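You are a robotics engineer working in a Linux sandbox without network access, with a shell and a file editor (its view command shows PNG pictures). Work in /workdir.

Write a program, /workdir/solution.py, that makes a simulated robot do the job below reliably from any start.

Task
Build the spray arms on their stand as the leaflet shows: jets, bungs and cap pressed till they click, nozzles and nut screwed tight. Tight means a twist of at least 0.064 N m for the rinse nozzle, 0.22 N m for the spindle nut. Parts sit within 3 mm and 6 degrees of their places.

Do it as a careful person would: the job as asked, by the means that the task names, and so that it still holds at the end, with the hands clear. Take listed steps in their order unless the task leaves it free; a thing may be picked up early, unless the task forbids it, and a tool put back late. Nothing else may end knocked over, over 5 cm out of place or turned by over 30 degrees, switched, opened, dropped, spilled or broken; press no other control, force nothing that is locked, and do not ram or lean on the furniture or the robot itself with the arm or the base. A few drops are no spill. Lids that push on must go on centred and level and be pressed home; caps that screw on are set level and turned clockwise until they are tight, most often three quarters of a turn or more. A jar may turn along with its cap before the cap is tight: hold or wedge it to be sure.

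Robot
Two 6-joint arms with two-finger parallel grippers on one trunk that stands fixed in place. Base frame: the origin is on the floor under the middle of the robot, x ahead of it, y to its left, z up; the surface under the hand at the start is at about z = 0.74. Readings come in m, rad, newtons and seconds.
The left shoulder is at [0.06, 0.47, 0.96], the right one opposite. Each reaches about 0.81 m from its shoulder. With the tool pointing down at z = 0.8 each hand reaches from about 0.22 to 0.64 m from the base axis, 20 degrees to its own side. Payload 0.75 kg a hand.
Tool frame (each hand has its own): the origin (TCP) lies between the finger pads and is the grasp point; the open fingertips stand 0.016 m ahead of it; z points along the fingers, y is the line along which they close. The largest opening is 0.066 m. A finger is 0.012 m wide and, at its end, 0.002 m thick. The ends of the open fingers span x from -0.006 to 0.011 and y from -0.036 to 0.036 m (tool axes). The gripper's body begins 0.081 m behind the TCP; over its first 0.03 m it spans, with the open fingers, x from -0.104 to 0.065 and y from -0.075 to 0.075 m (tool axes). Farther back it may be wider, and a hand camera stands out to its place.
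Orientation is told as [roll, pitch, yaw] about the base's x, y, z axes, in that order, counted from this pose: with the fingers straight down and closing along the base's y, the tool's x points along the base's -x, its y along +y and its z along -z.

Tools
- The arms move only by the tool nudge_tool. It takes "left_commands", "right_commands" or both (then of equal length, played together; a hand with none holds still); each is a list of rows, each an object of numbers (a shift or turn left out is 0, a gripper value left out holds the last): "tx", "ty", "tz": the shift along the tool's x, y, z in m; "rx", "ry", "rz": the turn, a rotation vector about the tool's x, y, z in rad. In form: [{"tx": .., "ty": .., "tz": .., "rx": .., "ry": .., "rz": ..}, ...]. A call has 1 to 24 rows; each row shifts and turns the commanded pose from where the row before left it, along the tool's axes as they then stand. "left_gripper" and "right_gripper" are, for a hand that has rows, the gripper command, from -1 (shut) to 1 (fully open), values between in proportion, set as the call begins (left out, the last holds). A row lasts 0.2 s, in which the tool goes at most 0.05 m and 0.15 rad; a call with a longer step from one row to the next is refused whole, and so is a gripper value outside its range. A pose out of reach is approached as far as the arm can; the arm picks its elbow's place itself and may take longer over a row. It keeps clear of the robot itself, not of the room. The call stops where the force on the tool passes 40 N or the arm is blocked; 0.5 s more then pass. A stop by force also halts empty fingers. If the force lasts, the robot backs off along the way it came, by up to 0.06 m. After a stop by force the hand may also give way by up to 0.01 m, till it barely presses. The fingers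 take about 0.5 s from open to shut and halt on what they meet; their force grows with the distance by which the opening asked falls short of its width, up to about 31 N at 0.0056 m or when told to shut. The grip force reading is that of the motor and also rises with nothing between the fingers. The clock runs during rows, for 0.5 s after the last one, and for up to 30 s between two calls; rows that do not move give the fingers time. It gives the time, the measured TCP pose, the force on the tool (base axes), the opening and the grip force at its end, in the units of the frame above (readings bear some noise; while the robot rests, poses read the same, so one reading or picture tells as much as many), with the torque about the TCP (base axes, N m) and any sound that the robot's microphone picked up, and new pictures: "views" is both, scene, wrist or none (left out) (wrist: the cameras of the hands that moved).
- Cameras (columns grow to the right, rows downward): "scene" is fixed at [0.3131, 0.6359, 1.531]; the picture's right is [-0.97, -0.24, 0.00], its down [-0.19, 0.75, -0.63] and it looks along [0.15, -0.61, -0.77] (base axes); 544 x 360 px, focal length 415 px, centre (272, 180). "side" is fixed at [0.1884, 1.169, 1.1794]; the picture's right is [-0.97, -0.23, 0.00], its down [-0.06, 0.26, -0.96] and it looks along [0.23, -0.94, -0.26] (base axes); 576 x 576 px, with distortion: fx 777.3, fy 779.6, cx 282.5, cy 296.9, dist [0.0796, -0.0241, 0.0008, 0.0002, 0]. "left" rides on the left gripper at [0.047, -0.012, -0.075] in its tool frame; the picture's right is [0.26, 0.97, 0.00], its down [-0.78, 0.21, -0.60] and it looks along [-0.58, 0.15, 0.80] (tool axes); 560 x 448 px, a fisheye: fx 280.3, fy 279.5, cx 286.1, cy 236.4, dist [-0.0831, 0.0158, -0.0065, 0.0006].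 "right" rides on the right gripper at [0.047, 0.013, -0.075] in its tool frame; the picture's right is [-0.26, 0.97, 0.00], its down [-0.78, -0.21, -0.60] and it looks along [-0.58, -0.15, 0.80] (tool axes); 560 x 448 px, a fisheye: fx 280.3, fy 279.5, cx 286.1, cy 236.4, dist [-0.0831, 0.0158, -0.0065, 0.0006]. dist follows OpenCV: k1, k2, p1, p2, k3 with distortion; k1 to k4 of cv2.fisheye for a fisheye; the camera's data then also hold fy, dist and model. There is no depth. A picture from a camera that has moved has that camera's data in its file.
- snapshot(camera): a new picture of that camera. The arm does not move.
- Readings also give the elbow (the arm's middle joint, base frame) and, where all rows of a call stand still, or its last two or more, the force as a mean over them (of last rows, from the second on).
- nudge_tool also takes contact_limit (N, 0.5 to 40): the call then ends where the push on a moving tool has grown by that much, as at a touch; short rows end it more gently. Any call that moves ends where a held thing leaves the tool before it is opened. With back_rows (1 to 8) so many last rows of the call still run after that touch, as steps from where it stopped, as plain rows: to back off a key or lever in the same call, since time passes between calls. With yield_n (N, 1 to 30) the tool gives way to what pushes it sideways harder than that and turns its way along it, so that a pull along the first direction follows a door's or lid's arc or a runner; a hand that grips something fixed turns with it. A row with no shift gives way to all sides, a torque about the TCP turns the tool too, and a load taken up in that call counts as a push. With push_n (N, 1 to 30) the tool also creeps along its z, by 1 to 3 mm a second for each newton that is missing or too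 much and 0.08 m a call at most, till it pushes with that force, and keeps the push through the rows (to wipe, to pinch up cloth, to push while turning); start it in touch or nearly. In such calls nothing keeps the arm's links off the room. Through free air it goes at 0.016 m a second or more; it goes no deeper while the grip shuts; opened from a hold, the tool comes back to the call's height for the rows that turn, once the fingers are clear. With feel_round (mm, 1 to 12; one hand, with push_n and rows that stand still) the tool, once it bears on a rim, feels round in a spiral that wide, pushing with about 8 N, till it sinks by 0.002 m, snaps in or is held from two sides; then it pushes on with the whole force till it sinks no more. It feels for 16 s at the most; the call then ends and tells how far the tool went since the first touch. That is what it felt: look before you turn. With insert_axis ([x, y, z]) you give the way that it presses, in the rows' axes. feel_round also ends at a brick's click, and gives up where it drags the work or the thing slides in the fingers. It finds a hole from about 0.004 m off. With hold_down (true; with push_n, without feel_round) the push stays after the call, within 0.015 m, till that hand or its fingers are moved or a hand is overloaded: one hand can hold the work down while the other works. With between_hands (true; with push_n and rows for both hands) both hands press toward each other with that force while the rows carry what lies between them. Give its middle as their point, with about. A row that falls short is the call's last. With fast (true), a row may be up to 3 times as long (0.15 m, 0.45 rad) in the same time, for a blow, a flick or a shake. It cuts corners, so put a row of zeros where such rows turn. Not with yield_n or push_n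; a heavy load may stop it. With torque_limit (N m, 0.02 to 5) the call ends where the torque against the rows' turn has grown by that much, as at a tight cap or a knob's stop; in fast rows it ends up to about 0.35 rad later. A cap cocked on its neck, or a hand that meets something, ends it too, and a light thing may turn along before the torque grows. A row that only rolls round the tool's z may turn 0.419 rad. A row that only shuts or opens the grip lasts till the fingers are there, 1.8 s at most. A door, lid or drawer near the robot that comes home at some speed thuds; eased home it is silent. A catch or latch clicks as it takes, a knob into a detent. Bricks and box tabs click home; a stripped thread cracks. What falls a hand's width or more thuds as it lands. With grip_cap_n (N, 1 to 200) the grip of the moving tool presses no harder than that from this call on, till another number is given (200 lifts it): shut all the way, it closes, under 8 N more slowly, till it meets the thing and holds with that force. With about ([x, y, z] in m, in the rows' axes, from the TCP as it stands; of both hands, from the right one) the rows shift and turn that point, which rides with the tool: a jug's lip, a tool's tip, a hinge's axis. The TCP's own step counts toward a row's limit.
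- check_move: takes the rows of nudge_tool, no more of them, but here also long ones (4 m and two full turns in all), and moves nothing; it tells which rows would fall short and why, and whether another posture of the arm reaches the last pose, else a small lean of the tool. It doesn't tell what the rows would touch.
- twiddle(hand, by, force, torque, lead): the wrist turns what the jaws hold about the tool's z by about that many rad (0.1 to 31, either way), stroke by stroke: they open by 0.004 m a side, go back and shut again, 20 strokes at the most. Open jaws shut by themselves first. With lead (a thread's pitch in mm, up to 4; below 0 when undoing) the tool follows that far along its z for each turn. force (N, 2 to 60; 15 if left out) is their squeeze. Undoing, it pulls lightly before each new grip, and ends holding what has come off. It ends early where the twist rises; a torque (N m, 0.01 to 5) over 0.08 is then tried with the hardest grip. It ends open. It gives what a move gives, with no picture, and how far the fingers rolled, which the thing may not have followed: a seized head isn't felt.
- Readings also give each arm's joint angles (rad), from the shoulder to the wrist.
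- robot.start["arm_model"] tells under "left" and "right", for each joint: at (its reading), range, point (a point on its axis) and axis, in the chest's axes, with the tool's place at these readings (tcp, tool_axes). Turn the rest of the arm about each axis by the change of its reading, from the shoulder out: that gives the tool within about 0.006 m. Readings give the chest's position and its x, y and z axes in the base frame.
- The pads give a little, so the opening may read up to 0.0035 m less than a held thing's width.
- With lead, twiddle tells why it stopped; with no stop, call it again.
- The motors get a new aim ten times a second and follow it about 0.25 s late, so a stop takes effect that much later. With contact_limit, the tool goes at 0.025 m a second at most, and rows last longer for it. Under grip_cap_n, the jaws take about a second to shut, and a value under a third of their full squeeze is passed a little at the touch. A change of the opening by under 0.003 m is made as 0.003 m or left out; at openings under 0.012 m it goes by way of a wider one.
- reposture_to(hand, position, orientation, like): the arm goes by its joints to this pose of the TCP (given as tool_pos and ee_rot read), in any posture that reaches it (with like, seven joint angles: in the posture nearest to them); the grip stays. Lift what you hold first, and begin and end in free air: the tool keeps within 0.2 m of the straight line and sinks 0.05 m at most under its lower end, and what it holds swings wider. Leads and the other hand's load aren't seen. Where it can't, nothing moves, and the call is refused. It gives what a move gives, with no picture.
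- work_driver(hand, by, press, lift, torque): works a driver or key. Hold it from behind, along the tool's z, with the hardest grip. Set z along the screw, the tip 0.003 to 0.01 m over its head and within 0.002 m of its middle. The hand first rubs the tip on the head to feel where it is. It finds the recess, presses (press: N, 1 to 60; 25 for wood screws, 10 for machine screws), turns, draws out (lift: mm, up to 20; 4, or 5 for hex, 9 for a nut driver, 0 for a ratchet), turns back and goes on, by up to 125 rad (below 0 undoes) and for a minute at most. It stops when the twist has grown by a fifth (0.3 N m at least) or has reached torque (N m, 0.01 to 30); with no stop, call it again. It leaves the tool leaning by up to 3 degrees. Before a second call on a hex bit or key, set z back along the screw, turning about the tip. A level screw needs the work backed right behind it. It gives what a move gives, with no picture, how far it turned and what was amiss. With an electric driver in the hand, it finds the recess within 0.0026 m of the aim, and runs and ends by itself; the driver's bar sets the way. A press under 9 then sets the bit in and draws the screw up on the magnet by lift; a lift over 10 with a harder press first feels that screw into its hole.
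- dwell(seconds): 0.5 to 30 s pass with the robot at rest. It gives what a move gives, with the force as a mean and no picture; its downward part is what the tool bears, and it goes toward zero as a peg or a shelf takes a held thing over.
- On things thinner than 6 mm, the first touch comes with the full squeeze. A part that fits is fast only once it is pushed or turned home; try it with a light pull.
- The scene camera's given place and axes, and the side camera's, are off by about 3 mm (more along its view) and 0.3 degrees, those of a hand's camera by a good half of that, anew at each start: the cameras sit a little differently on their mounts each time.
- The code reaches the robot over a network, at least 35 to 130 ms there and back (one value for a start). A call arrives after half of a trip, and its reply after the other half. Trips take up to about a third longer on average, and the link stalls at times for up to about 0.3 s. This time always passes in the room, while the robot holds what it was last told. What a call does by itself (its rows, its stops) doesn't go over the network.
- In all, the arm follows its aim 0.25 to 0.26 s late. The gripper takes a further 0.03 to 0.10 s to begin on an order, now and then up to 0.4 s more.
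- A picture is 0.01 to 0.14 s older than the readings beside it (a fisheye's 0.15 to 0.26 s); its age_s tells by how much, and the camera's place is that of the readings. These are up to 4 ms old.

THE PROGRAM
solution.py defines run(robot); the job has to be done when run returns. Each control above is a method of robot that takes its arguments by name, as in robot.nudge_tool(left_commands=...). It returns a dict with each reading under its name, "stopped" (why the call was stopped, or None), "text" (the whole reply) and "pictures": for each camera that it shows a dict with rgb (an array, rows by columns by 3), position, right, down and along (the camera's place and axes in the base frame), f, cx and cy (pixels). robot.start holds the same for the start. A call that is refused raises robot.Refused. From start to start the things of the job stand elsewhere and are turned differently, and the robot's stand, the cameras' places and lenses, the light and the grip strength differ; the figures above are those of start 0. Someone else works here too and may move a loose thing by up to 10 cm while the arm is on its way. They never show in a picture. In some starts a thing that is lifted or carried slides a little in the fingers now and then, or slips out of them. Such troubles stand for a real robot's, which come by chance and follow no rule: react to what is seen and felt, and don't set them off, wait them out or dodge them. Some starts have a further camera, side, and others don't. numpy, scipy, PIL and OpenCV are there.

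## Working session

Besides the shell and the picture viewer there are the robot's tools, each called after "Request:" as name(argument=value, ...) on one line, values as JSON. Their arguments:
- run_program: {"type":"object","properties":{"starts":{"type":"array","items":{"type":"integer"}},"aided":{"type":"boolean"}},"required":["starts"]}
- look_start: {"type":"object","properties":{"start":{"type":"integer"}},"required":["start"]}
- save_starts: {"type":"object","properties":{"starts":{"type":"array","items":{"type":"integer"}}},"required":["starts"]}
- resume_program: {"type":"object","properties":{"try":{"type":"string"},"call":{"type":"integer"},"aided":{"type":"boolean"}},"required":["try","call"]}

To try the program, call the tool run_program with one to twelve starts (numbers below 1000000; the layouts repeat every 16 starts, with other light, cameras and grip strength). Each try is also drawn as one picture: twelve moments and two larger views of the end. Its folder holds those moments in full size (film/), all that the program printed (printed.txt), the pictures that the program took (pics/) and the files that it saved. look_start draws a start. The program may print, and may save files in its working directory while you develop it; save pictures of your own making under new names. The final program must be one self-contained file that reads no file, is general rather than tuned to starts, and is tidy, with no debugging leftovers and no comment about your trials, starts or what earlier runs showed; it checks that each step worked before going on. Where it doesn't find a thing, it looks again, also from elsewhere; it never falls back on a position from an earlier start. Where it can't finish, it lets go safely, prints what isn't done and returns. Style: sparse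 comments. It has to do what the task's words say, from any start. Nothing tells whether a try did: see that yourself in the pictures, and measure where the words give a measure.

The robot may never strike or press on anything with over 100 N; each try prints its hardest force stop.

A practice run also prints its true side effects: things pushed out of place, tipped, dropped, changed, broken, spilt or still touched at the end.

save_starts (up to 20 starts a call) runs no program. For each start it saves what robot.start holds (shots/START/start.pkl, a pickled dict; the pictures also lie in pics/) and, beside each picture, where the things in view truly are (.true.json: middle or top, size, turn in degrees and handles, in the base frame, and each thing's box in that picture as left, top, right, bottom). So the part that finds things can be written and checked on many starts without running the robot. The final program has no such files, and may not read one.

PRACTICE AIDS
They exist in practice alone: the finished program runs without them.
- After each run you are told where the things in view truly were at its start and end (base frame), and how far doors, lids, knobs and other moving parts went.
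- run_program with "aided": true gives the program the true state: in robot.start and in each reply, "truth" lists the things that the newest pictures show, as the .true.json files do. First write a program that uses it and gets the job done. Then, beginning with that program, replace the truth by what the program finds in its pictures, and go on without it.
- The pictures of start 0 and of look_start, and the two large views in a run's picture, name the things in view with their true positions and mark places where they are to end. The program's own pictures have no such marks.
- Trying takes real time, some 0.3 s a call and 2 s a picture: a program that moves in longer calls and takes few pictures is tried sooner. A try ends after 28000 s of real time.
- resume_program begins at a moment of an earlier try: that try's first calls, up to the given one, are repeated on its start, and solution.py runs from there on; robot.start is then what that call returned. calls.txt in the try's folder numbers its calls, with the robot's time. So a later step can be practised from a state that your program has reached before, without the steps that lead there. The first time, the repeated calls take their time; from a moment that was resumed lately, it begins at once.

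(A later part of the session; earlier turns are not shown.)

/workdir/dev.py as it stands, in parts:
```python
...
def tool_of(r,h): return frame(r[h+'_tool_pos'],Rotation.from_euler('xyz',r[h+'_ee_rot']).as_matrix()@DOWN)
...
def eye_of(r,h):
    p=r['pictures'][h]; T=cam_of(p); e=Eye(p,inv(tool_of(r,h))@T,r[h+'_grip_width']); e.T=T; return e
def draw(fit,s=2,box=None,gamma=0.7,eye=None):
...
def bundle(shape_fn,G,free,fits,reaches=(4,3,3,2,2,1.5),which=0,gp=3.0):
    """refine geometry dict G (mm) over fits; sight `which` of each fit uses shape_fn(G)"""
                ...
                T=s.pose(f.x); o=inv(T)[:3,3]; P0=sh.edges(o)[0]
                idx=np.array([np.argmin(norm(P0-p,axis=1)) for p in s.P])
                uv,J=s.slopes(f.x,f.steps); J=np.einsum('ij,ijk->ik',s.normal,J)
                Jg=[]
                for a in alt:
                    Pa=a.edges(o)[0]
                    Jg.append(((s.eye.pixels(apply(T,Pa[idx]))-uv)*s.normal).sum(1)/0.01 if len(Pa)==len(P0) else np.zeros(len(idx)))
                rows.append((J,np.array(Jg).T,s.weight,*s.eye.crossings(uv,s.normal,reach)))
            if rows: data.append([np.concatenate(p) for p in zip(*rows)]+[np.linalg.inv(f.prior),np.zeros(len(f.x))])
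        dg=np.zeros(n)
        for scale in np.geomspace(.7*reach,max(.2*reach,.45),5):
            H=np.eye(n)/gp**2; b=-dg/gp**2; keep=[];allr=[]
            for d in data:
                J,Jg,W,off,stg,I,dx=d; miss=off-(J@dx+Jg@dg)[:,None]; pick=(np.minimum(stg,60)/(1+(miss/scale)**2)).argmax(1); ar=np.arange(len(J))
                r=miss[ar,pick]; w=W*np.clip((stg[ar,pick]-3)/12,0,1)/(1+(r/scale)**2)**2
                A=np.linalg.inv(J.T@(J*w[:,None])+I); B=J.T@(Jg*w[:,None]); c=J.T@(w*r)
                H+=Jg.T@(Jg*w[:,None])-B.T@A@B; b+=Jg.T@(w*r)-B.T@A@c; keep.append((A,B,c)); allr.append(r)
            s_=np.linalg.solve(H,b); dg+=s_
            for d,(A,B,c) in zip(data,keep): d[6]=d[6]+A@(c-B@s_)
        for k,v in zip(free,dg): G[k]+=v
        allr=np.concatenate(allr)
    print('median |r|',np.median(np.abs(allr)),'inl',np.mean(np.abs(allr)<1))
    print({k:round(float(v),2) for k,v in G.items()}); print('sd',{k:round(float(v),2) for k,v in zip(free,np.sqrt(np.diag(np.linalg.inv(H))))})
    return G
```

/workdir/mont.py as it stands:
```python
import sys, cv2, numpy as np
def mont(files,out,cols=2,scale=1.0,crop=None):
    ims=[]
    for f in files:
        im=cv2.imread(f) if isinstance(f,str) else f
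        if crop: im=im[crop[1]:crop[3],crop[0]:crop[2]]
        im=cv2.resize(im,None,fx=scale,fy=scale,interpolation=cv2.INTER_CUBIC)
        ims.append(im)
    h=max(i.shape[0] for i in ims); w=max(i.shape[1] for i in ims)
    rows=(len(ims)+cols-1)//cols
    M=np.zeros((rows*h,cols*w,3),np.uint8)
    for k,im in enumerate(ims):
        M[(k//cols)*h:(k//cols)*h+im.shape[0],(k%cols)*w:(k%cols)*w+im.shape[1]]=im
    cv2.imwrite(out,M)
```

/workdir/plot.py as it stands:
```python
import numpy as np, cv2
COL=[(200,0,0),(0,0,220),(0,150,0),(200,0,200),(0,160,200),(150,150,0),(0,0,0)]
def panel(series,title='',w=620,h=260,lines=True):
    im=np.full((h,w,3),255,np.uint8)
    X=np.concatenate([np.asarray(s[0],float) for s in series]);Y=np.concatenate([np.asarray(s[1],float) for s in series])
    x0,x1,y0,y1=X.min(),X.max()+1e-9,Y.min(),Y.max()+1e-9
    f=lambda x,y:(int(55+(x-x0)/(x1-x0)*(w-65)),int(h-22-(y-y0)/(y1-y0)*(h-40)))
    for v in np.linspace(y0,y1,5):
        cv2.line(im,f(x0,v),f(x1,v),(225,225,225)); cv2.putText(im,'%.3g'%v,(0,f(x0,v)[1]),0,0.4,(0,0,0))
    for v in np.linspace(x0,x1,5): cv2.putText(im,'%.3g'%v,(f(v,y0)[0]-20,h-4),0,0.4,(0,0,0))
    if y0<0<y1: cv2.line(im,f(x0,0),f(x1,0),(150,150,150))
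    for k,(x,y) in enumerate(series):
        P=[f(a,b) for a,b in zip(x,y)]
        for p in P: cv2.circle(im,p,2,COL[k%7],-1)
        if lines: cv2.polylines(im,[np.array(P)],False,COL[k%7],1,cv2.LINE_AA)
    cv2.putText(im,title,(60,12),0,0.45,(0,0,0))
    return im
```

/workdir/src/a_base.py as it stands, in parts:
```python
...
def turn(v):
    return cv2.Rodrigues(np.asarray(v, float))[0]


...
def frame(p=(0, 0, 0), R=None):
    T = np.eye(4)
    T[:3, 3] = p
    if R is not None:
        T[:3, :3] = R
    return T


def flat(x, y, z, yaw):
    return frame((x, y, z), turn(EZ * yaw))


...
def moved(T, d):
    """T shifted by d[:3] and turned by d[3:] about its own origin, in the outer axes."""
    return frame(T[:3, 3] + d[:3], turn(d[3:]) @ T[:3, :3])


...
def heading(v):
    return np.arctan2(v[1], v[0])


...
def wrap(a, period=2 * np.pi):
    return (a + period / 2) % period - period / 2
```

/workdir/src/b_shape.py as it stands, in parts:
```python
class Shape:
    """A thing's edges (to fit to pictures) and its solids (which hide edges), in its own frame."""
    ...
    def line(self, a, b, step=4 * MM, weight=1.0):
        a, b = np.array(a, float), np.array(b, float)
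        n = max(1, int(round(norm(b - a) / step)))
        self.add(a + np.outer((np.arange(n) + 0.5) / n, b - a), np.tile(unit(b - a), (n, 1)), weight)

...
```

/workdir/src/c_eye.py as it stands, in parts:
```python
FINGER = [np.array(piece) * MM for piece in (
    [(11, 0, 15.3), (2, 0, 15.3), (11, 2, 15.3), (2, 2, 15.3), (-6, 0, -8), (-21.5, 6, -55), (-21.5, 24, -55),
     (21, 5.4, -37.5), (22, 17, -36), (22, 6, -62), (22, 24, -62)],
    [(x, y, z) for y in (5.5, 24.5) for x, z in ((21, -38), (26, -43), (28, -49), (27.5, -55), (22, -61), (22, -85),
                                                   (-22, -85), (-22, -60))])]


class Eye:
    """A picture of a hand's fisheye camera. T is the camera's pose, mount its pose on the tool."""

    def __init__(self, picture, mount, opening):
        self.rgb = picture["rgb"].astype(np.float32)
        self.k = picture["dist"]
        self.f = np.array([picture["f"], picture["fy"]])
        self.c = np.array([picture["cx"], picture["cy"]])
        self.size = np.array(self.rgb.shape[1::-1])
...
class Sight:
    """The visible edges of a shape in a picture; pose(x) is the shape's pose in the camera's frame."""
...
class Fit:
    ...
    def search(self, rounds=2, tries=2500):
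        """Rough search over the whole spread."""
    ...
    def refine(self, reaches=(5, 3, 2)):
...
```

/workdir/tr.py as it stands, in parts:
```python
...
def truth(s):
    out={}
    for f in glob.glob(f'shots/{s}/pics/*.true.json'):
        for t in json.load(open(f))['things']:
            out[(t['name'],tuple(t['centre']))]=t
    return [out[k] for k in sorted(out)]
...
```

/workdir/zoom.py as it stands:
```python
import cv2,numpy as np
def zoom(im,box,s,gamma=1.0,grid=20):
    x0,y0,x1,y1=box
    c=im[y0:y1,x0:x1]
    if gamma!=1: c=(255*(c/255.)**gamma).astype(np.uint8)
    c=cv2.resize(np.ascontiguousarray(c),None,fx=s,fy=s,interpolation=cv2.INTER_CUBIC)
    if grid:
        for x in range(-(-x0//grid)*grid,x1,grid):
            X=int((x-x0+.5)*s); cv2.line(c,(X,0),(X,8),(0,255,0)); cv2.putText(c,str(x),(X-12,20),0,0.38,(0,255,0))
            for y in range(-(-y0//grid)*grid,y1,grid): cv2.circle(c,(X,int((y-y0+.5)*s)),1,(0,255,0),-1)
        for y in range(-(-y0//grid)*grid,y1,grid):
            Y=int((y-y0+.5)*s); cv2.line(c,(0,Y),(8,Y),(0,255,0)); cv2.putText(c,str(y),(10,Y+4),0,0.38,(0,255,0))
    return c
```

View /workdir/v/a.png

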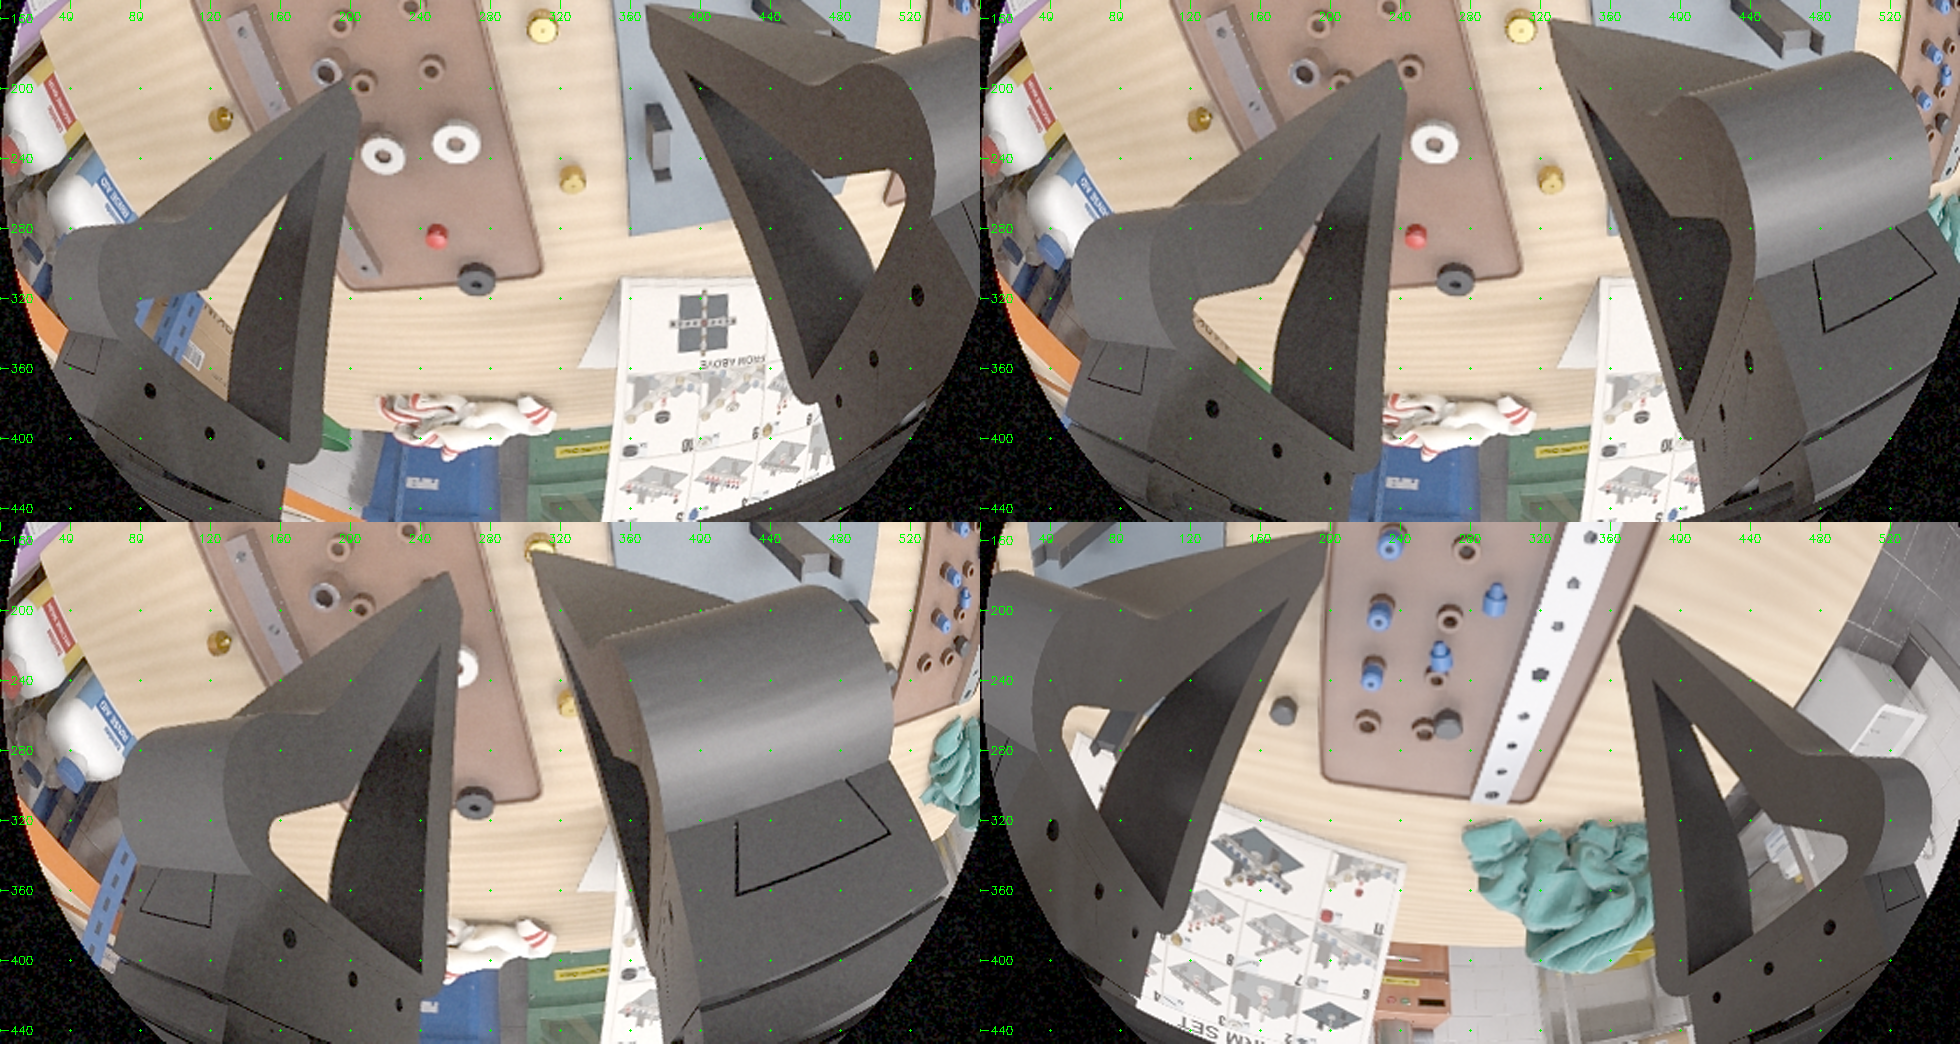

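```bash
cd /workdir && cat > fing2.py <<'E'
from dev import *
G=dict(tz=15.3,ty=0,a0x=1.5,a0y=0,a1x=-18,a1y=5,b0x=11.3,b0y=2.2,b1x=20,b1y=15,c0x=3.5,c0y=1.5,c1x=-15,c1y=5,d0x=4,d0y=1.5,d1x=10,d1y=4)
def finger(G):
    g={k:v*MM for k,v in G.items()}; s=Shape()
    s.line((3.2*MM,g['ty'],g['tz']),(9.8*MM,g['ty'],g['tz']),0.8*MM,1.5)
    s.line((g['a0x'],g['a0y'],13*MM),(g['a1x'],g['a1y'],-45*MM),2.05*MM)
    s.line((g['b0x'],g['b0y'],13.5*MM),(g['b1x'],g['b1y'],-28*MM),1.9*MM)
    s.line((g['c0x'],g['c0y'],-8*MM),(g['c1x'],g['c1y'],-45*MM),2.9*MM,0.5)
    s.line((g['d0x'],g['d0y'],-8*MM),(g['d1x'],g['d1y'],-30*MM),2.9*MM,0.5)
    return s
def mfit(eyes,G,spread=[.003]*3+[.004]*3):
    M=eyes[0].mount; S=[]
    for e in eyes:
        e.room=cv2.distanceTransform(e.rim.astype(np.uint8),cv2.DIST_L2,3)
        for sd in(-1,1):
            F=frame((0,sd*e.opening/2,0),np.diag([1.,sd,1]))
            S.append(Sight(e,finger(G),lambda x,F=F:inv(moved(M,x))@F))
    return Fit(S,spread)
if __name__=='__main__':
    D=pickle.load(open('fing.pkl','rb')); fits=[]
    for k in range(6):
        d=D[k*12:k*12+12]; fits.append(mfit([eye_of(d[i][2],d[i][1]) for i in (0,1,2,5,6,8)],G).search().refine())
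        print(d[0][:2],fits[-1].x*1e3,fits[-1].share)
    mont([draw(f,1.6,(0,100,560,448),0.5,f.sights[2*i].eye) for f,i in ((fits[0],3),(fits[0],1),(fits[1],2),(fits[3],3))],'v/a.png',2)
E
python3 fing2.py
```

```text
(0, 'right') [ 0.279  0.875 -5.032 -4.409  9.09   3.855] 0.7368421052631579
(0, 'left') [ 1.32   1.646 -3.372  0.393 11.06  -0.226] 0.7171052631578947
(2, 'right') [ 2.986  0.634 -3.566 -0.688 13.898  1.566] 0.6694078947368421
(2, 'left') [ 4.991 -0.782 -6.028  1.995 12.163 -2.159] 0.6710526315789473
(9, 'right') [ 1.283 -0.532 -3.826 -3.819 13.822 -2.019] 0.6655701754385965
(9, 'left') [ 2.922  0.751 -3.866  1.491 14.725 -0.525] 0.6776315789473685
```

View /workdir/v/a.png

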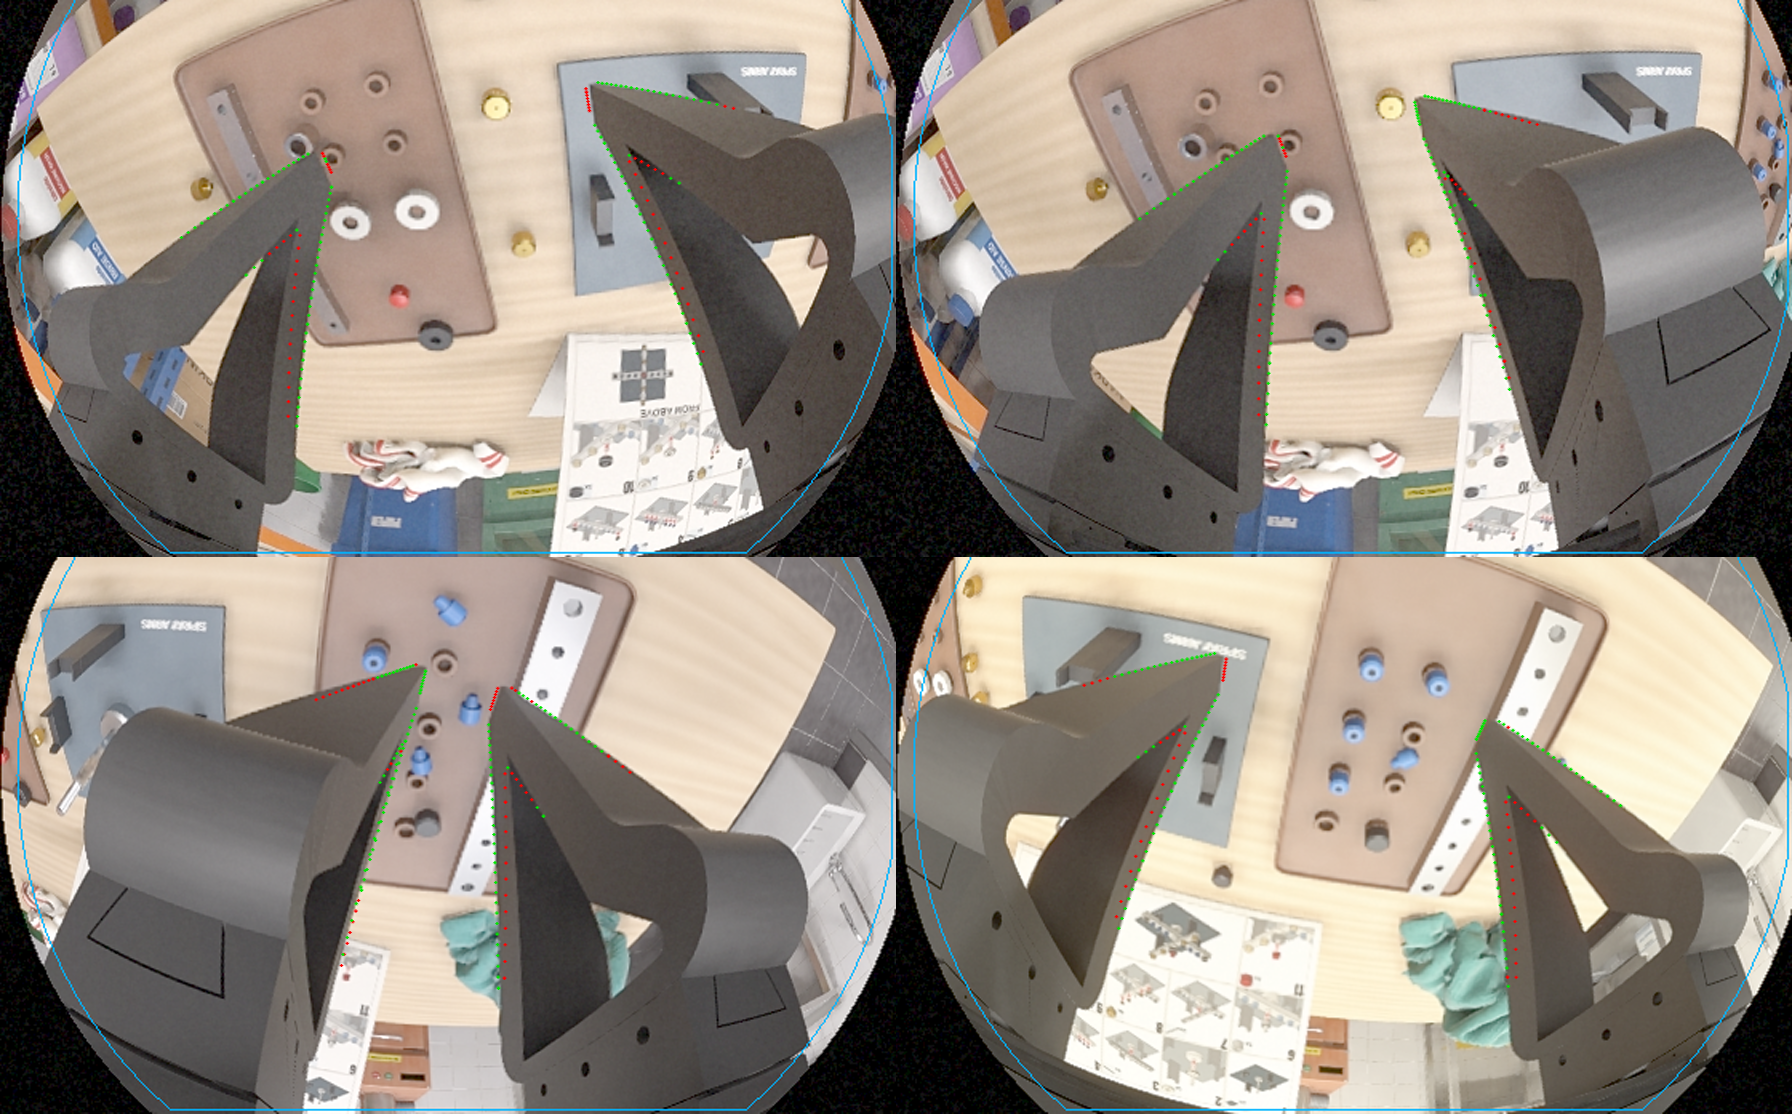

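```bash
cd /workdir && sed -i 's/c=J.T@(w\*r)$/c=J.T@(w*r)-I@(d[7]+dx)/; s/\[np.linalg.inv(f.prior),np.zeros(len(f.x))\])/[np.linalg.inv(f.prior),np.zeros(len(f.x)),f.x.copy()])/; s/J,Jg,W,off,stg,I,dx=d;/J,Jg,W,off,stg,I,dx,_=d;/' dev.py && cat > fing3.py <<'E'
from fing2 import *
G.update(a0x=1.0,a1x=-18.5,b0x=11,b1x=20,b1y=15,c0x=2.5,c1x=-13.5,d0x=3,d1x=9)
D=pickle.load(open('fing.pkl','rb')); fits=[]
for k in range(6):
    d=D[k*12:k*12+12]; fits.append(mfit([eye_of(d[i][2],d[i][1]) for i in (0,1,2,5,6)],G,[.002]*3+[.003]*3).search().refine())
G=bundle(finger,G,list(G),fits,(10,10,8,8,6,6,4,3,2),None,1.0)
print(np.array([f.x for f in fits])*1e3,[round(f.share,2) for f in fits])
for s in range(16):
    st=pickle.load(open(f'shots/{s}/start.pkl','rb'))
    for h in('left','right'): fits.append(mfit([eye_of(st,h)],G,[.002]*3+[.003]*3).search().refine())
fits=[f for f in fits if f.share>0.6]; print(len(fits))
G=bundle(finger,G,list(G),fits,(4,3,3,2,2,2,2),None,2.0)
X=np.array([f.x for f in fits])*1e3; print(X.mean(0),X.std(0),np.abs(X).max(0),[round(f.share,2) for f in fits])
mont([draw(f,1.6,(0,100,560,448),0.5,f.sights[2*i].eye) for f,i in ((fits[0],3),(fits[1],2))],'v/a.png',2)
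E
python3 fing3.py
```

```text
median |r| 0.1748800242764055 inl 0.8972868217054264
{'tz': 15.72, 'ty': -0.04, 'a0x': -1.7, 'a0y': 0.15, 'a1x': -22.84, 'a1y': 6.07, 'b0x': 9.33, 'b0y': 2.83, 'b1x': 17.56, 'b1y': 21.1, 'c0x': 3.01, 'c0y': 1.63, 'c1x': -26.43, 'c1y': 6.29, 'd0x': 3.66, 'd0y': 2.53, 'd1x': 8.23, 'd1y': 4.6}
sd {'tz': 0.49, 'ty': 0.04, 'a0x': 0.37, 'a0y': 0.07, 'a1x': 0.36, 'a1y': 0.07, 'b0x': 0.38, 'b0y': 0.31, 'b1x': 0.37, 'b1y': 0.29, 'c0x': 0.58, 'c0y': 0.15, 'c1x': 0.55, 'c1y': 0.12, 'd0x': 0.39, 'd0y': 0.12, 'd1x': 0.39, 'd1y': 0.11}
[[-1.003  1.236 -0.977  0.048 -3.712  3.47 ]
 [ 0.101  1.323  0.676 -3.631 -2.556  0.062]
 [ 1.823  0.796  0.407  2.94   0.445 -0.346]
 [ 3.806 -1.113 -2.066 -2.498 -0.412 -1.508]
 [-0.079 -0.361 -0.277 -0.925  3.459 -3.303]
 [ 1.584  0.453  0.146 -1.998  3.091 -0.561]] [0.91, 0.88, 0.9, 0.88, 0.9, 0.92]
38
median |r| 0.16885956250407327 inl 0.8916916729182296
{'tz': 15.7, 'ty': 0.0, 'a0x': -2.42, 'a0y': 0.19, 'a1x': -23.4, 'a1y': 6.0, 'b0x': 8.59, 'b0y': 3.01, 'b1x': 16.89, 'b1y': 21.0, 'c0x': 1.74, 'c0y': 1.95, 'c1x': -26.95, 'c1y': 6.16, 'd0x': 2.99, 'd0y': 2.56, 'd1x': 7.62, 'd1y': 4.54}
sd {'tz': 0.33, 'ty': 0.04, 'a0x': 0.33, 'a0y': 0.06, 'a1x': 0.33, 'a1y': 0.06, 'b0x': 0.31, 'b0y': 0.25, 'b1x': 0.31, 'b1y': 0.23, 'c0x': 0.52, 'c0y': 0.15, 'c1x': 0.48, 'c1y': 0.11, 'd0x': 0.32, 'd0y': 0.1, 'd1x': 0.32, 'd1y': 0.1}
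[-0.005  0.225  0.005 -0.701 -0.024 -0.274] [1.751 1.206 1.359 1.49  1.439 1.758] [3.852 3.069 3.186 3.714 4.012 4.918] [0.89, 0.87, 0.88, 0.87, 0.89, 0.9, 0.88, 0.9, 0.86, 0.89, 0.89, 0.89, 0.89, 0.88, 0.87, 0.89, 0.88, 0.89, 0.89, 0.83, 0.83, 0.87, 0.91, 0.87, 0.88, 0.85, 0.89, 0.86, 0.89, 0.88, 0.9, 0.88, 0.89, 0.88, 0.88, 0.89, 0.9, 0.87]
```

View /workdir/v/a.png

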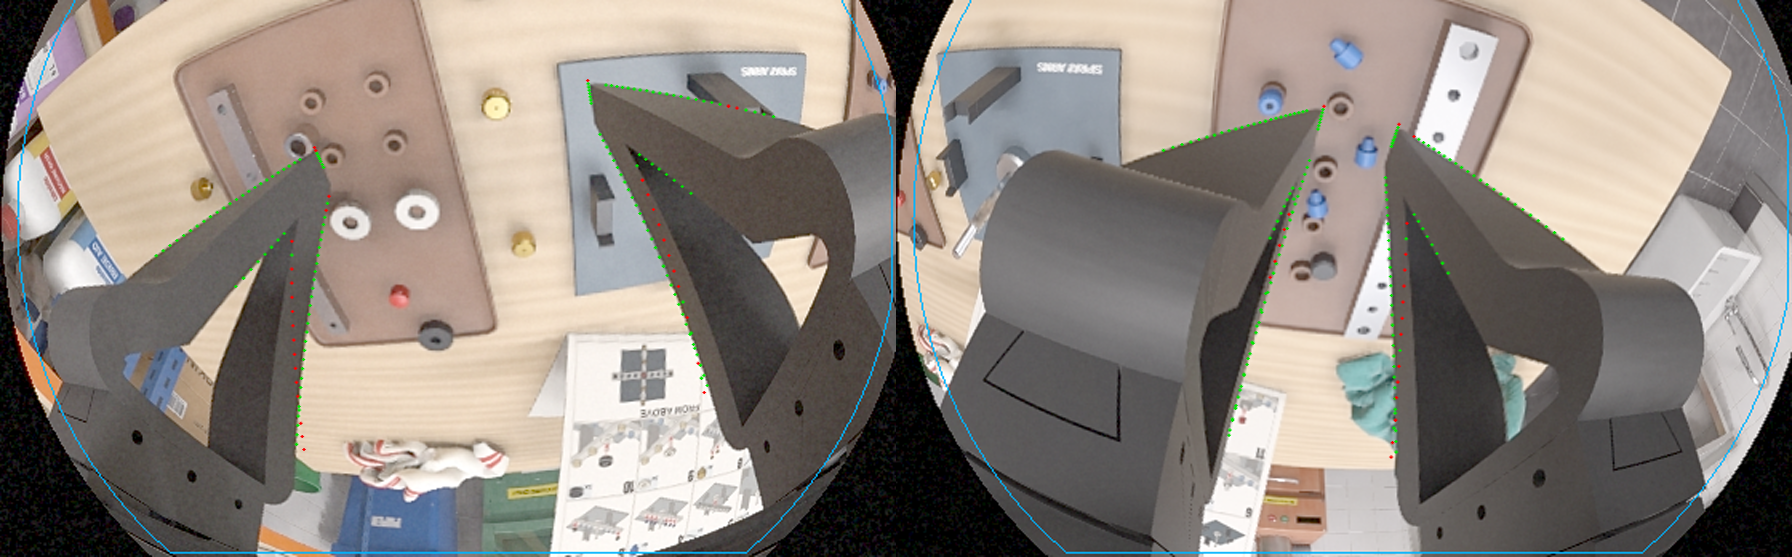

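```bash
cd /workdir && python3 - <<'E'
s=open('src/c_eye.py').read()
a=s.index('class Eye:')
s='''FINGER = [np.array(piece) * MM for piece in (
    [(8.4, 0, 15.7), (-1.6, 0, 15.7), (8.4, 2.2, 15.7), (-1.6, 2.2, 15.7), (-26.5, 7, -54), (-26.5, 24, -54),
     (18.5, 5.4, -36), (17.5, 22.5, -31), (19, 6, -62), (19, 24, -62)],
    [(x, y, z) for y in (5.5, 24.5) for x, z in ((18, -35), (23, -39.5), (25.5, -45), (25, -52), (20, -58), (20, -85),
                                                   (-25, -85), (-25, -60))])]


'''+s[a:]
open('src/c_eye.py','w').write(s)
E
cat > src/d_chain.py <<'E'
class Chain:
    """An arm's geometry. Joints: heading, upper arm from upright, elbow, forearm roll, wrist pitch, wrist roll."""

    LOW = np.array([-2.9, -1.5, 0.3, -2.9, -1.7, -2.95])
    HIGH = np.array([2.9, 1.38, 2.8, 2.9, 2.14, 2.95])

    def __init__(self, model, chest):
        point = np.array(model["point"])
        self.shoulder = point[1] + chest
        self.upper, self.fore = norm(point[3] - point[1]), norm(point[5] - point[3])
        self.hand = norm(model["tcp"] - point[5])

    def links(self, q):
        R, p, axes, points = np.eye(3), self.shoulder, [], []
        for angle, axis, length in zip(q, (EZ, EY, EY, EZ, EY, EZ), (0, self.upper, self.fore, 0, 0, self.hand)):
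            axes.append(R @ axis)
            points.append(p)
            R = R @ turn(axis * angle)
            p = p + R[:, 2] * length
        return frame(p, R), np.array(axes), np.array(points)

    def pose(self, q):
        return self.links(q)[0]

    def jacobian(self, q, at=None):
        T, axes, points = self.links(q)
        return np.vstack([np.cross(axes, (T[:3, 3] if at is None else at) - points).T, axes.T])

    def joints(self, T, near=None):
        d = T[:3, 3] - self.hand * T[:3, 2] - self.shoulder
        bend = np.arccos(np.clip((d @ d - self.upper ** 2 - self.fore ** 2) / (2 * self.upper * self.fore), -1, 1))
        lift = np.arctan2(np.hypot(d[0], d[1]), d[2]) - np.arctan2(self.fore * np.sin(bend),
                                                                   self.upper + self.fore * np.cos(bend))
        M = turn(-EY * (lift + bend)) @ turn(-EZ * heading(d)) @ T[:3, :3]
        roll, pitch = np.arctan2(M[1, 2], M[0, 2]), np.arccos(np.clip(M[2, 2], -1, 1))
        spin = np.arctan2(M[2, 1], -M[2, 0])
        if near is not None and abs(wrap(roll - near[3])) > np.pi / 2:
            roll, pitch, spin = wrap(roll + np.pi), -pitch, wrap(spin + np.pi)
        return np.array([heading(d), lift, bend, roll, pitch, spin])

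    def slack(self, q):
        return min((q - self.LOW).min(), (self.HIGH - q).min())


E
cat > cal4.py <<'E'
from dev import *
from scipy.optimize import least_squares
import fing2
fing2.G.update({'tz': 15.7, 'ty': 0.0, 'a0x': -2.42, 'a0y': 0.19, 'a1x': -23.4, 'a1y': 6.0, 'b0x': 8.59, 'b0y': 3.01, 'b1x': 16.89, 'b1y': 21.0, 'c0x': 1.74, 'c0y': 1.95, 'c1x': -26.95, 'c1y': 6.16, 'd0x': 2.99, 'd0y': 2.56, 'd1x': 7.62, 'd1y': 4.54})
D=pickle.load(open('poses.pkl','rb')); F=pickle.load(open('fing.pkl','rb'))
ims=[]
for k in range(6):
    d=D[k*26:k*26+26]; s0,h=d[0][0][:2]; C=Chain(d[0][0][6],np.array([0,0,.96]))
    f=F[k*12:k*12+12]; es=[eye_of(f[i][2],h) for i in (0,1,2,5,6)]; mf=fing2.mfit(es,fing2.G,[.002]*3+[.002]*3).search().refine(); M=moved(es[0].mount,mf.x)
    from tr import truth
    t=[t for t in truth(s0) if 'stand' in t['name']][0]; TS=flat(*t['centre'][:2],TABLE,t['yaw']*DEG)
    Q=[C.joints(tool_of(m[2],h)) for m,x,c in d]; QR=np.array([np.array(m[2][h+'_joint angles'])[[0,1,3,4,5,6]] for m,x,c in d])
    if k<2: print(C.upper,C.fore,C.hand,C.shoulder,'\n',(np.abs(Q)-np.abs(QR)).mean(0),(np.abs(Q)-np.abs(QR)).std(0))
    obs=[moved(m[5],x) for m,x,c in d]; W=[np.linalg.cholesky(np.linalg.inv(c+np.diag([.0005]*3+[.002]*3)**2)).T for m,x,c in d]
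    def err(th):
        out=[]
        for q,o in zip(Q,obs):
            o=o.copy(); o[:3,3]=TS[:3,3]+(o[:3,3]-TS[:3,3])*(1+th[9])
            S=flat(TS[0,3]+th[6],TS[1,3]+th[7],TABLE+th[10],t['yaw']*DEG+th[8])
            qq=q+th[:6]; 
            r=C.links(qq); w=r[2][4]-C.shoulder; qq=qq+np.r_[0,th[17]*np.hypot(*w[:2]),th[18]*np.hypot(*(r[2][4]-r[2][2])[:2]),0,0,0]
            out.append(gap(S@inv(TS)@o,C.pose(qq)@moved(M,th[11:17])))
        return np.array(out)
    for name,sp in (('plain',[1e-6,1e-6]+[1e-6]*8),('scale',[.02,1e-6]+[1e-6]*8),('scale+z',[.02,.005]+[1e-6]*8),('+mount',[.02,1e-6]+[.002]*3+[.003]*3+[1e-6]*2),('+sag',[.02,1e-6]+[1e-6]*6+[.05]*2)):
        sp=np.r_[[.04]*6,.0005,.0005,.005,sp]
        r=least_squares(lambda u:np.r_[np.concatenate([w@e for w,e in zip(W,err(u*sp))]),u],np.zeros(19)); th=r.x*sp
        print(s0,h,'%-8s'%name,(err(th).std(0)*[1e3,1e3,1e3,57,57,57]).round(2),(th[:6]*1e3).round(0),(th[9:11]*[100,1e3]).round(2),(th[11:]*1e3).round(1) if name[0]=='+' else '')
E
python3 cal4.py
```

```text
0.30588242839365587 0.2999449616179608 0.19981934340798946 [ 0.06 -0.47  0.96] 
 [-0.     0.196 -0.196  0.001 -0.     0.001] [0.001 0.001 0.001 0.001 0.001 0.002]
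0 right plain    [1.02 1.14 0.73 0.17 0.19 0.12] [  5.  -1.  -0. -19.  11. -39.] [-0.  0.] 
0 right scale    [0.62 0.72 0.85 0.17 0.2  0.14] [  5.   3.  -1. -19.   8. -38.] [-0.69  0.  ] 
0 right scale+z  [0.46 0.5  0.57 0.17 0.18 0.1 ] [  4.  -3.  -7. -19.  20. -39.] [-1.3   6.63] 
0 right +mount   [0.46 0.58 0.8  0.11 0.12 0.11] [  5.   5.  -3. -19.  13. -38.] [-1.05  0.  ] [ 0.9  0.   1.3 -0.8 -5.9 -0.2 -0.  -0. ]
0 right +sag     [0.56 0.68 0.63 0.19 0.21 0.13] [  5.  13.  -3. -19.   8. -38.] [-0.75  0.  ] [  0.    0.    0.   -0.   -0.   -0.  -16.9   0.3]
0.30590263156762804 0.2999320756438031 0.19972388440043923 [0.06 0.47 0.96] 
 [ 0.     0.196 -0.195 -0.    -0.001  0.   ] [0.001 0.001 0.001 0.001 0.001 0.001]
0 left plain    [0.9  0.83 0.73 0.17 0.15 0.1 ] [-16.   7.  -5.  65.  25. -15.] [-0. -0.] 
0 left scale    [0.63 0.59 0.73 0.17 0.16 0.1 ] [-15.  12.  -8.  65.  23. -15.] [-0.82  0.  ] 
0 left scale+z  [0.62 0.58 0.67 0.17 0.15 0.1 ] [-15.  10.  -9.  65.  26. -15.] [-0.95  1.77] 
0 left +mount   [0.59 0.54 0.73 0.08 0.15 0.1 ] [-14.  14. -10.  62.  25. -14.] [-0.95  0.  ] [-0.  -0.  -0.4 -2.4 -3.6 -0.1 -0.  -0. ]
0 left +sag     [0.61 0.59 0.58 0.18 0.16 0.1 ] [-15.  21.  -1.  65.  24. -15.] [-0.84  0.  ] [ -0.    0.   -0.   -0.   -0.   -0.  -13.3 -37.1]
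2 right plain    [0.89 1.16 0.75 0.17 0.14 0.13] [ 23.  -9.  11. -43. -31.   5.] [-0.  0.] 
2 right scale    [0.5  0.73 0.9  0.16 0.14 0.15] [ 22.  -2.   6. -42. -33.   5.] [-0.92  0.  ] 
2 right scale+z  [0.36 0.54 0.8  0.16 0.11 0.07] [ 21. -11.   0. -42. -20.   2.] [-1.61  8.15] 
2 right +mount   [0.4  0.6  0.96 0.11 0.11 0.1 ] [ 21.  -2.   4. -40. -27.   4.] [-1.1  0. ] [ 1.3  0.   1.3  0.6 -4.8  0.1 -0.   0. ]
2 right +sag     [0.46 0.69 0.79 0.17 0.15 0.16] [ 22.   7. -11. -42. -34.   5.] [-1.01  0.  ] [  0.   -0.    0.    0.   -0.    0.  -17.3  59.6]
2 left plain    [1.11 1.29 0.67 0.24 0.1  0.12] [-24.  -8.  14.  41. -46.   5.] [-0.  0.] 
2 left scale    [0.68 0.6  0.61 0.24 0.1  0.15] [-23.  -2.  12.  41. -49.   6.] [-1.  0.] 
2 left scale+z  [0.49 0.4  0.79 0.23 0.1  0.05] [-22. -11.   7.  41. -36.   7.] [-1.68  7.98] 
2 left +mount   [0.55 0.49 0.57 0.12 0.09 0.1 ] [-23.  -3.  11.  39. -44.   7.] [-1.3  0. ] [ 1.3  0.2  1.8 -2.5 -5.9 -0.   0.   0. ]
2 left +sag     [0.6  0.56 0.65 0.23 0.11 0.17] [-23.   6. -14.  41. -51.   6.] [-1.14  0.  ] [  0.    0.    0.   -0.   -0.   -0.  -16.3  97.7]
9 right plain    [1.43 1.24 0.7  0.18 0.15 0.13] [ 22.  -3.   9. -63. -13. -72.] [-0. -0.] 
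9 right scale    [0.76 0.72 0.86 0.18 0.15 0.14] [ 21.   6.   4. -63. -15. -71.] [-1.16  0.  ] 
9 right scale+z  [0.7  0.69 0.69 0.18 0.14 0.11] [ 21.   1.   2. -63.  -8. -72.] [-1.53  4.35] 
9 right +mount   [0.57 0.51 0.81 0.12 0.07 0.12] [ 21.   9.   0. -62. -10. -71.] [-0.93  0.  ] [ 1.5  0.1 -1.   0.6 -5.5 -0.4 -0.  -0. ]
9 right +sag     [0.73 0.71 0.67 0.19 0.16 0.14] [ 21.  15.   6. -63. -14. -71.] [-1.19  0.  ] [  0.   -0.    0.    0.   -0.    0.  -14.9 -16. ]
9 left plain    [1.21 1.67 0.84 0.15 0.1  0.24] [  7. -26.  34. -71. -76. -18.] [-0.  0.] 
9 left scale    [0.76 1.23 0.72 0.14 0.1  0.27] [  8. -16.  28. -71. -79. -17.] [-1.5  0. ] 
9 left scale+z  [0.66 1.04 1.25 0.13 0.09 0.11] [  9. -34.  20. -70. -55. -19.] [-2.71 14.85] 
9 left +mount   [0.77 1.2  1.02 0.12 0.13 0.2 ] [  8. -20.  27. -70. -71. -18.] [-1.65  0.  ] [ 2.3  0.6  2.7  0.8 -5.6 -0.2  0.   0. ]
9 left +sag     [0.68 1.1  0.76 0.15 0.1  0.3 ] [  9.  -8. -19. -71. -82. -17.] [-1.65  0.  ] [  0.    0.    0.    0.   -0.   -0.  -19.4 175. ]
```

```bash
cd /workdir && cat > t2.py <<'E'
from dev import *
from plot import panel
import inspect
for s0 in (0,2,9):
    st,L=pickle.load(open(f'runs/005_start{s0}/log.pkl','rb'))
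    for h in ('right','left'):
        C=Chain(st['arm_model'][h],np.array([0,0,.96])); E=[];TAU=[];DQ=[];qp=None
        for l in L:
            if l['hand']!=h: continue
            r=l['r']; q=C.joints(tool_of(r,h)); qc=C.joints(frame(l['p'],l['R']))
            W=np.r_[r.get(h+'_mean force',r[h+'_contact_force']),r[h+'_ft_torque']]
            if qp is not None and np.abs(qc-q).max()<.06: E.append(qc-q); TAU.append(-C.jacobian(q).T@W); DQ.append(q-qp)
            qp=q
        E,TAU,DQ=map(np.array,(E,TAU,DQ))
        print(s0,h,'kp',[round(np.polyfit(E[:,j],TAU[:,j],1)[0],1) for j in range(6)],'r',[round(np.corrcoef(E[:,j],TAU[:,j])[0,1],2) for j in range(6)])
        print('   +',[(round(E[DQ[:,j]>.03,j].mean()*1e3,1),round(E[DQ[:,j]>.03,j].std()*1e3,1)) for j in range(6)])
        print('   -',[(round(E[DQ[:,j]<-.03,j].mean()*1e3,1),round(E[DQ[:,j]<-.03,j].std()*1e3,1)) for j in range(6)])
E
python3 t2.py | sed 's/np.float64//g'
```

```text
0 right kp [(2.5), (-5.1), (67.6), (-3.0), (-11.6), (0.6)] r [(0.05), (-0.35), (0.56), (-0.19), (-0.1), (0.14)]
   + [((2.0), (2.5)), ((6.1), (3.8)), ((5.0), (7.8)), ((1.6), (4.3)), ((2.0), (4.7)), ((2.0), (4.5))]
   - [((1.9), (3.8)), ((-14.2), (10.6)), ((-2.6), (6.3)), ((-0.1), (4.4)), ((-1.9), (6.5)), ((-4.4), (3.8))]
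0 left kp [(7.1), (-2.0), (62.6), (6.4), (14.7), (0.1)] r [(0.12), (-0.08), (0.44), (0.38), (0.12), (0.02)]
   + [((1.2), (4.2)), ((0.7), (4.8)), ((10.4), (6.3)), ((5.2), (4.1)), ((-3.0), (6.4)), ((1.6), (4.8))]
   - [((0.7), (1.6)), ((-21.0), (9.2)), ((2.7), (7.2)), ((0.7), (3.8)), ((-9.3), (5.0)), ((-4.2), (4.0))]
2 right kp [(-8.5), (5.0), (60.6), (2.2), (0.9), (-1.9)] r [(-0.14), (0.23), (0.51), (0.15), (0.01), (-0.44)]
   + [((-0.1), (2.9)), ((6.9), (2.8)), ((3.5), (8.4)), ((1.9), (4.2)), ((3.7), (5.7)), ((3.8), (3.6))]
   - [((0.1), (1.7)), ((-18.1), (7.8)), ((-4.9), (3.6)), ((-3.6), (3.4)), ((-3.5), (6.8)), ((-3.6), (4.3))]
2 left kp [(4.6), (-7.7), (74.1), (-4.3), (4.2), (1.4)] r [(0.09), (-0.37), (0.59), (-0.2), (0.04), (0.25)]
   + [((-2.1), (2.2)), ((5.3), (4.6)), ((8.6), (3.8)), ((3.0), (4.8)), ((0.8), (6.6)), ((0.7), (4.9))]
   - [((-1.2), (2.9)), ((-18.4), (8.2)), ((-4.3), (8.1)), ((2.4), (2.9)), ((-1.6), (6.0)), ((-3.2), (4.0))]
9 right kp [(11.2), (-16.4), (73.6), (0.6), (-20.6), (-0.8)] r [(0.18), (-0.63), (0.61), (0.03), (-0.14), (-0.18)]
   + [((2.4), (2.3)), ((4.3), (4.0)), ((8.4), (7.9)), ((-2.2), (3.9)), ((-0.2), (3.7)), ((6.1), (2.4))]
   - [((1.1), (2.6)), ((-17.3), (10.1)), ((-1.5), (9.0)), ((-6.8), (2.1)), ((-5.6), (6.0)), ((-0.9), (4.3))]
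9 left kp [(24.2), (-3.5), (44.1), (3.5), (-1.0), (0.3)] r [(0.33), (-0.19), (0.39), (0.19), (-0.01), (0.05)]
   + [((-1.0), (2.6)), ((2.0), (4.1)), ((8.2), (9.8)), ((0.9), (3.6)), ((-2.9), (5.2)), ((3.4), (5.1))]
   - [((-0.1), (2.2)), ((-18.8), (10.4)), ((0.8), (5.5)), ((-2.5), (3.7)), ((-9.2), (6.1)), ((-2.5), (2.9))]
```

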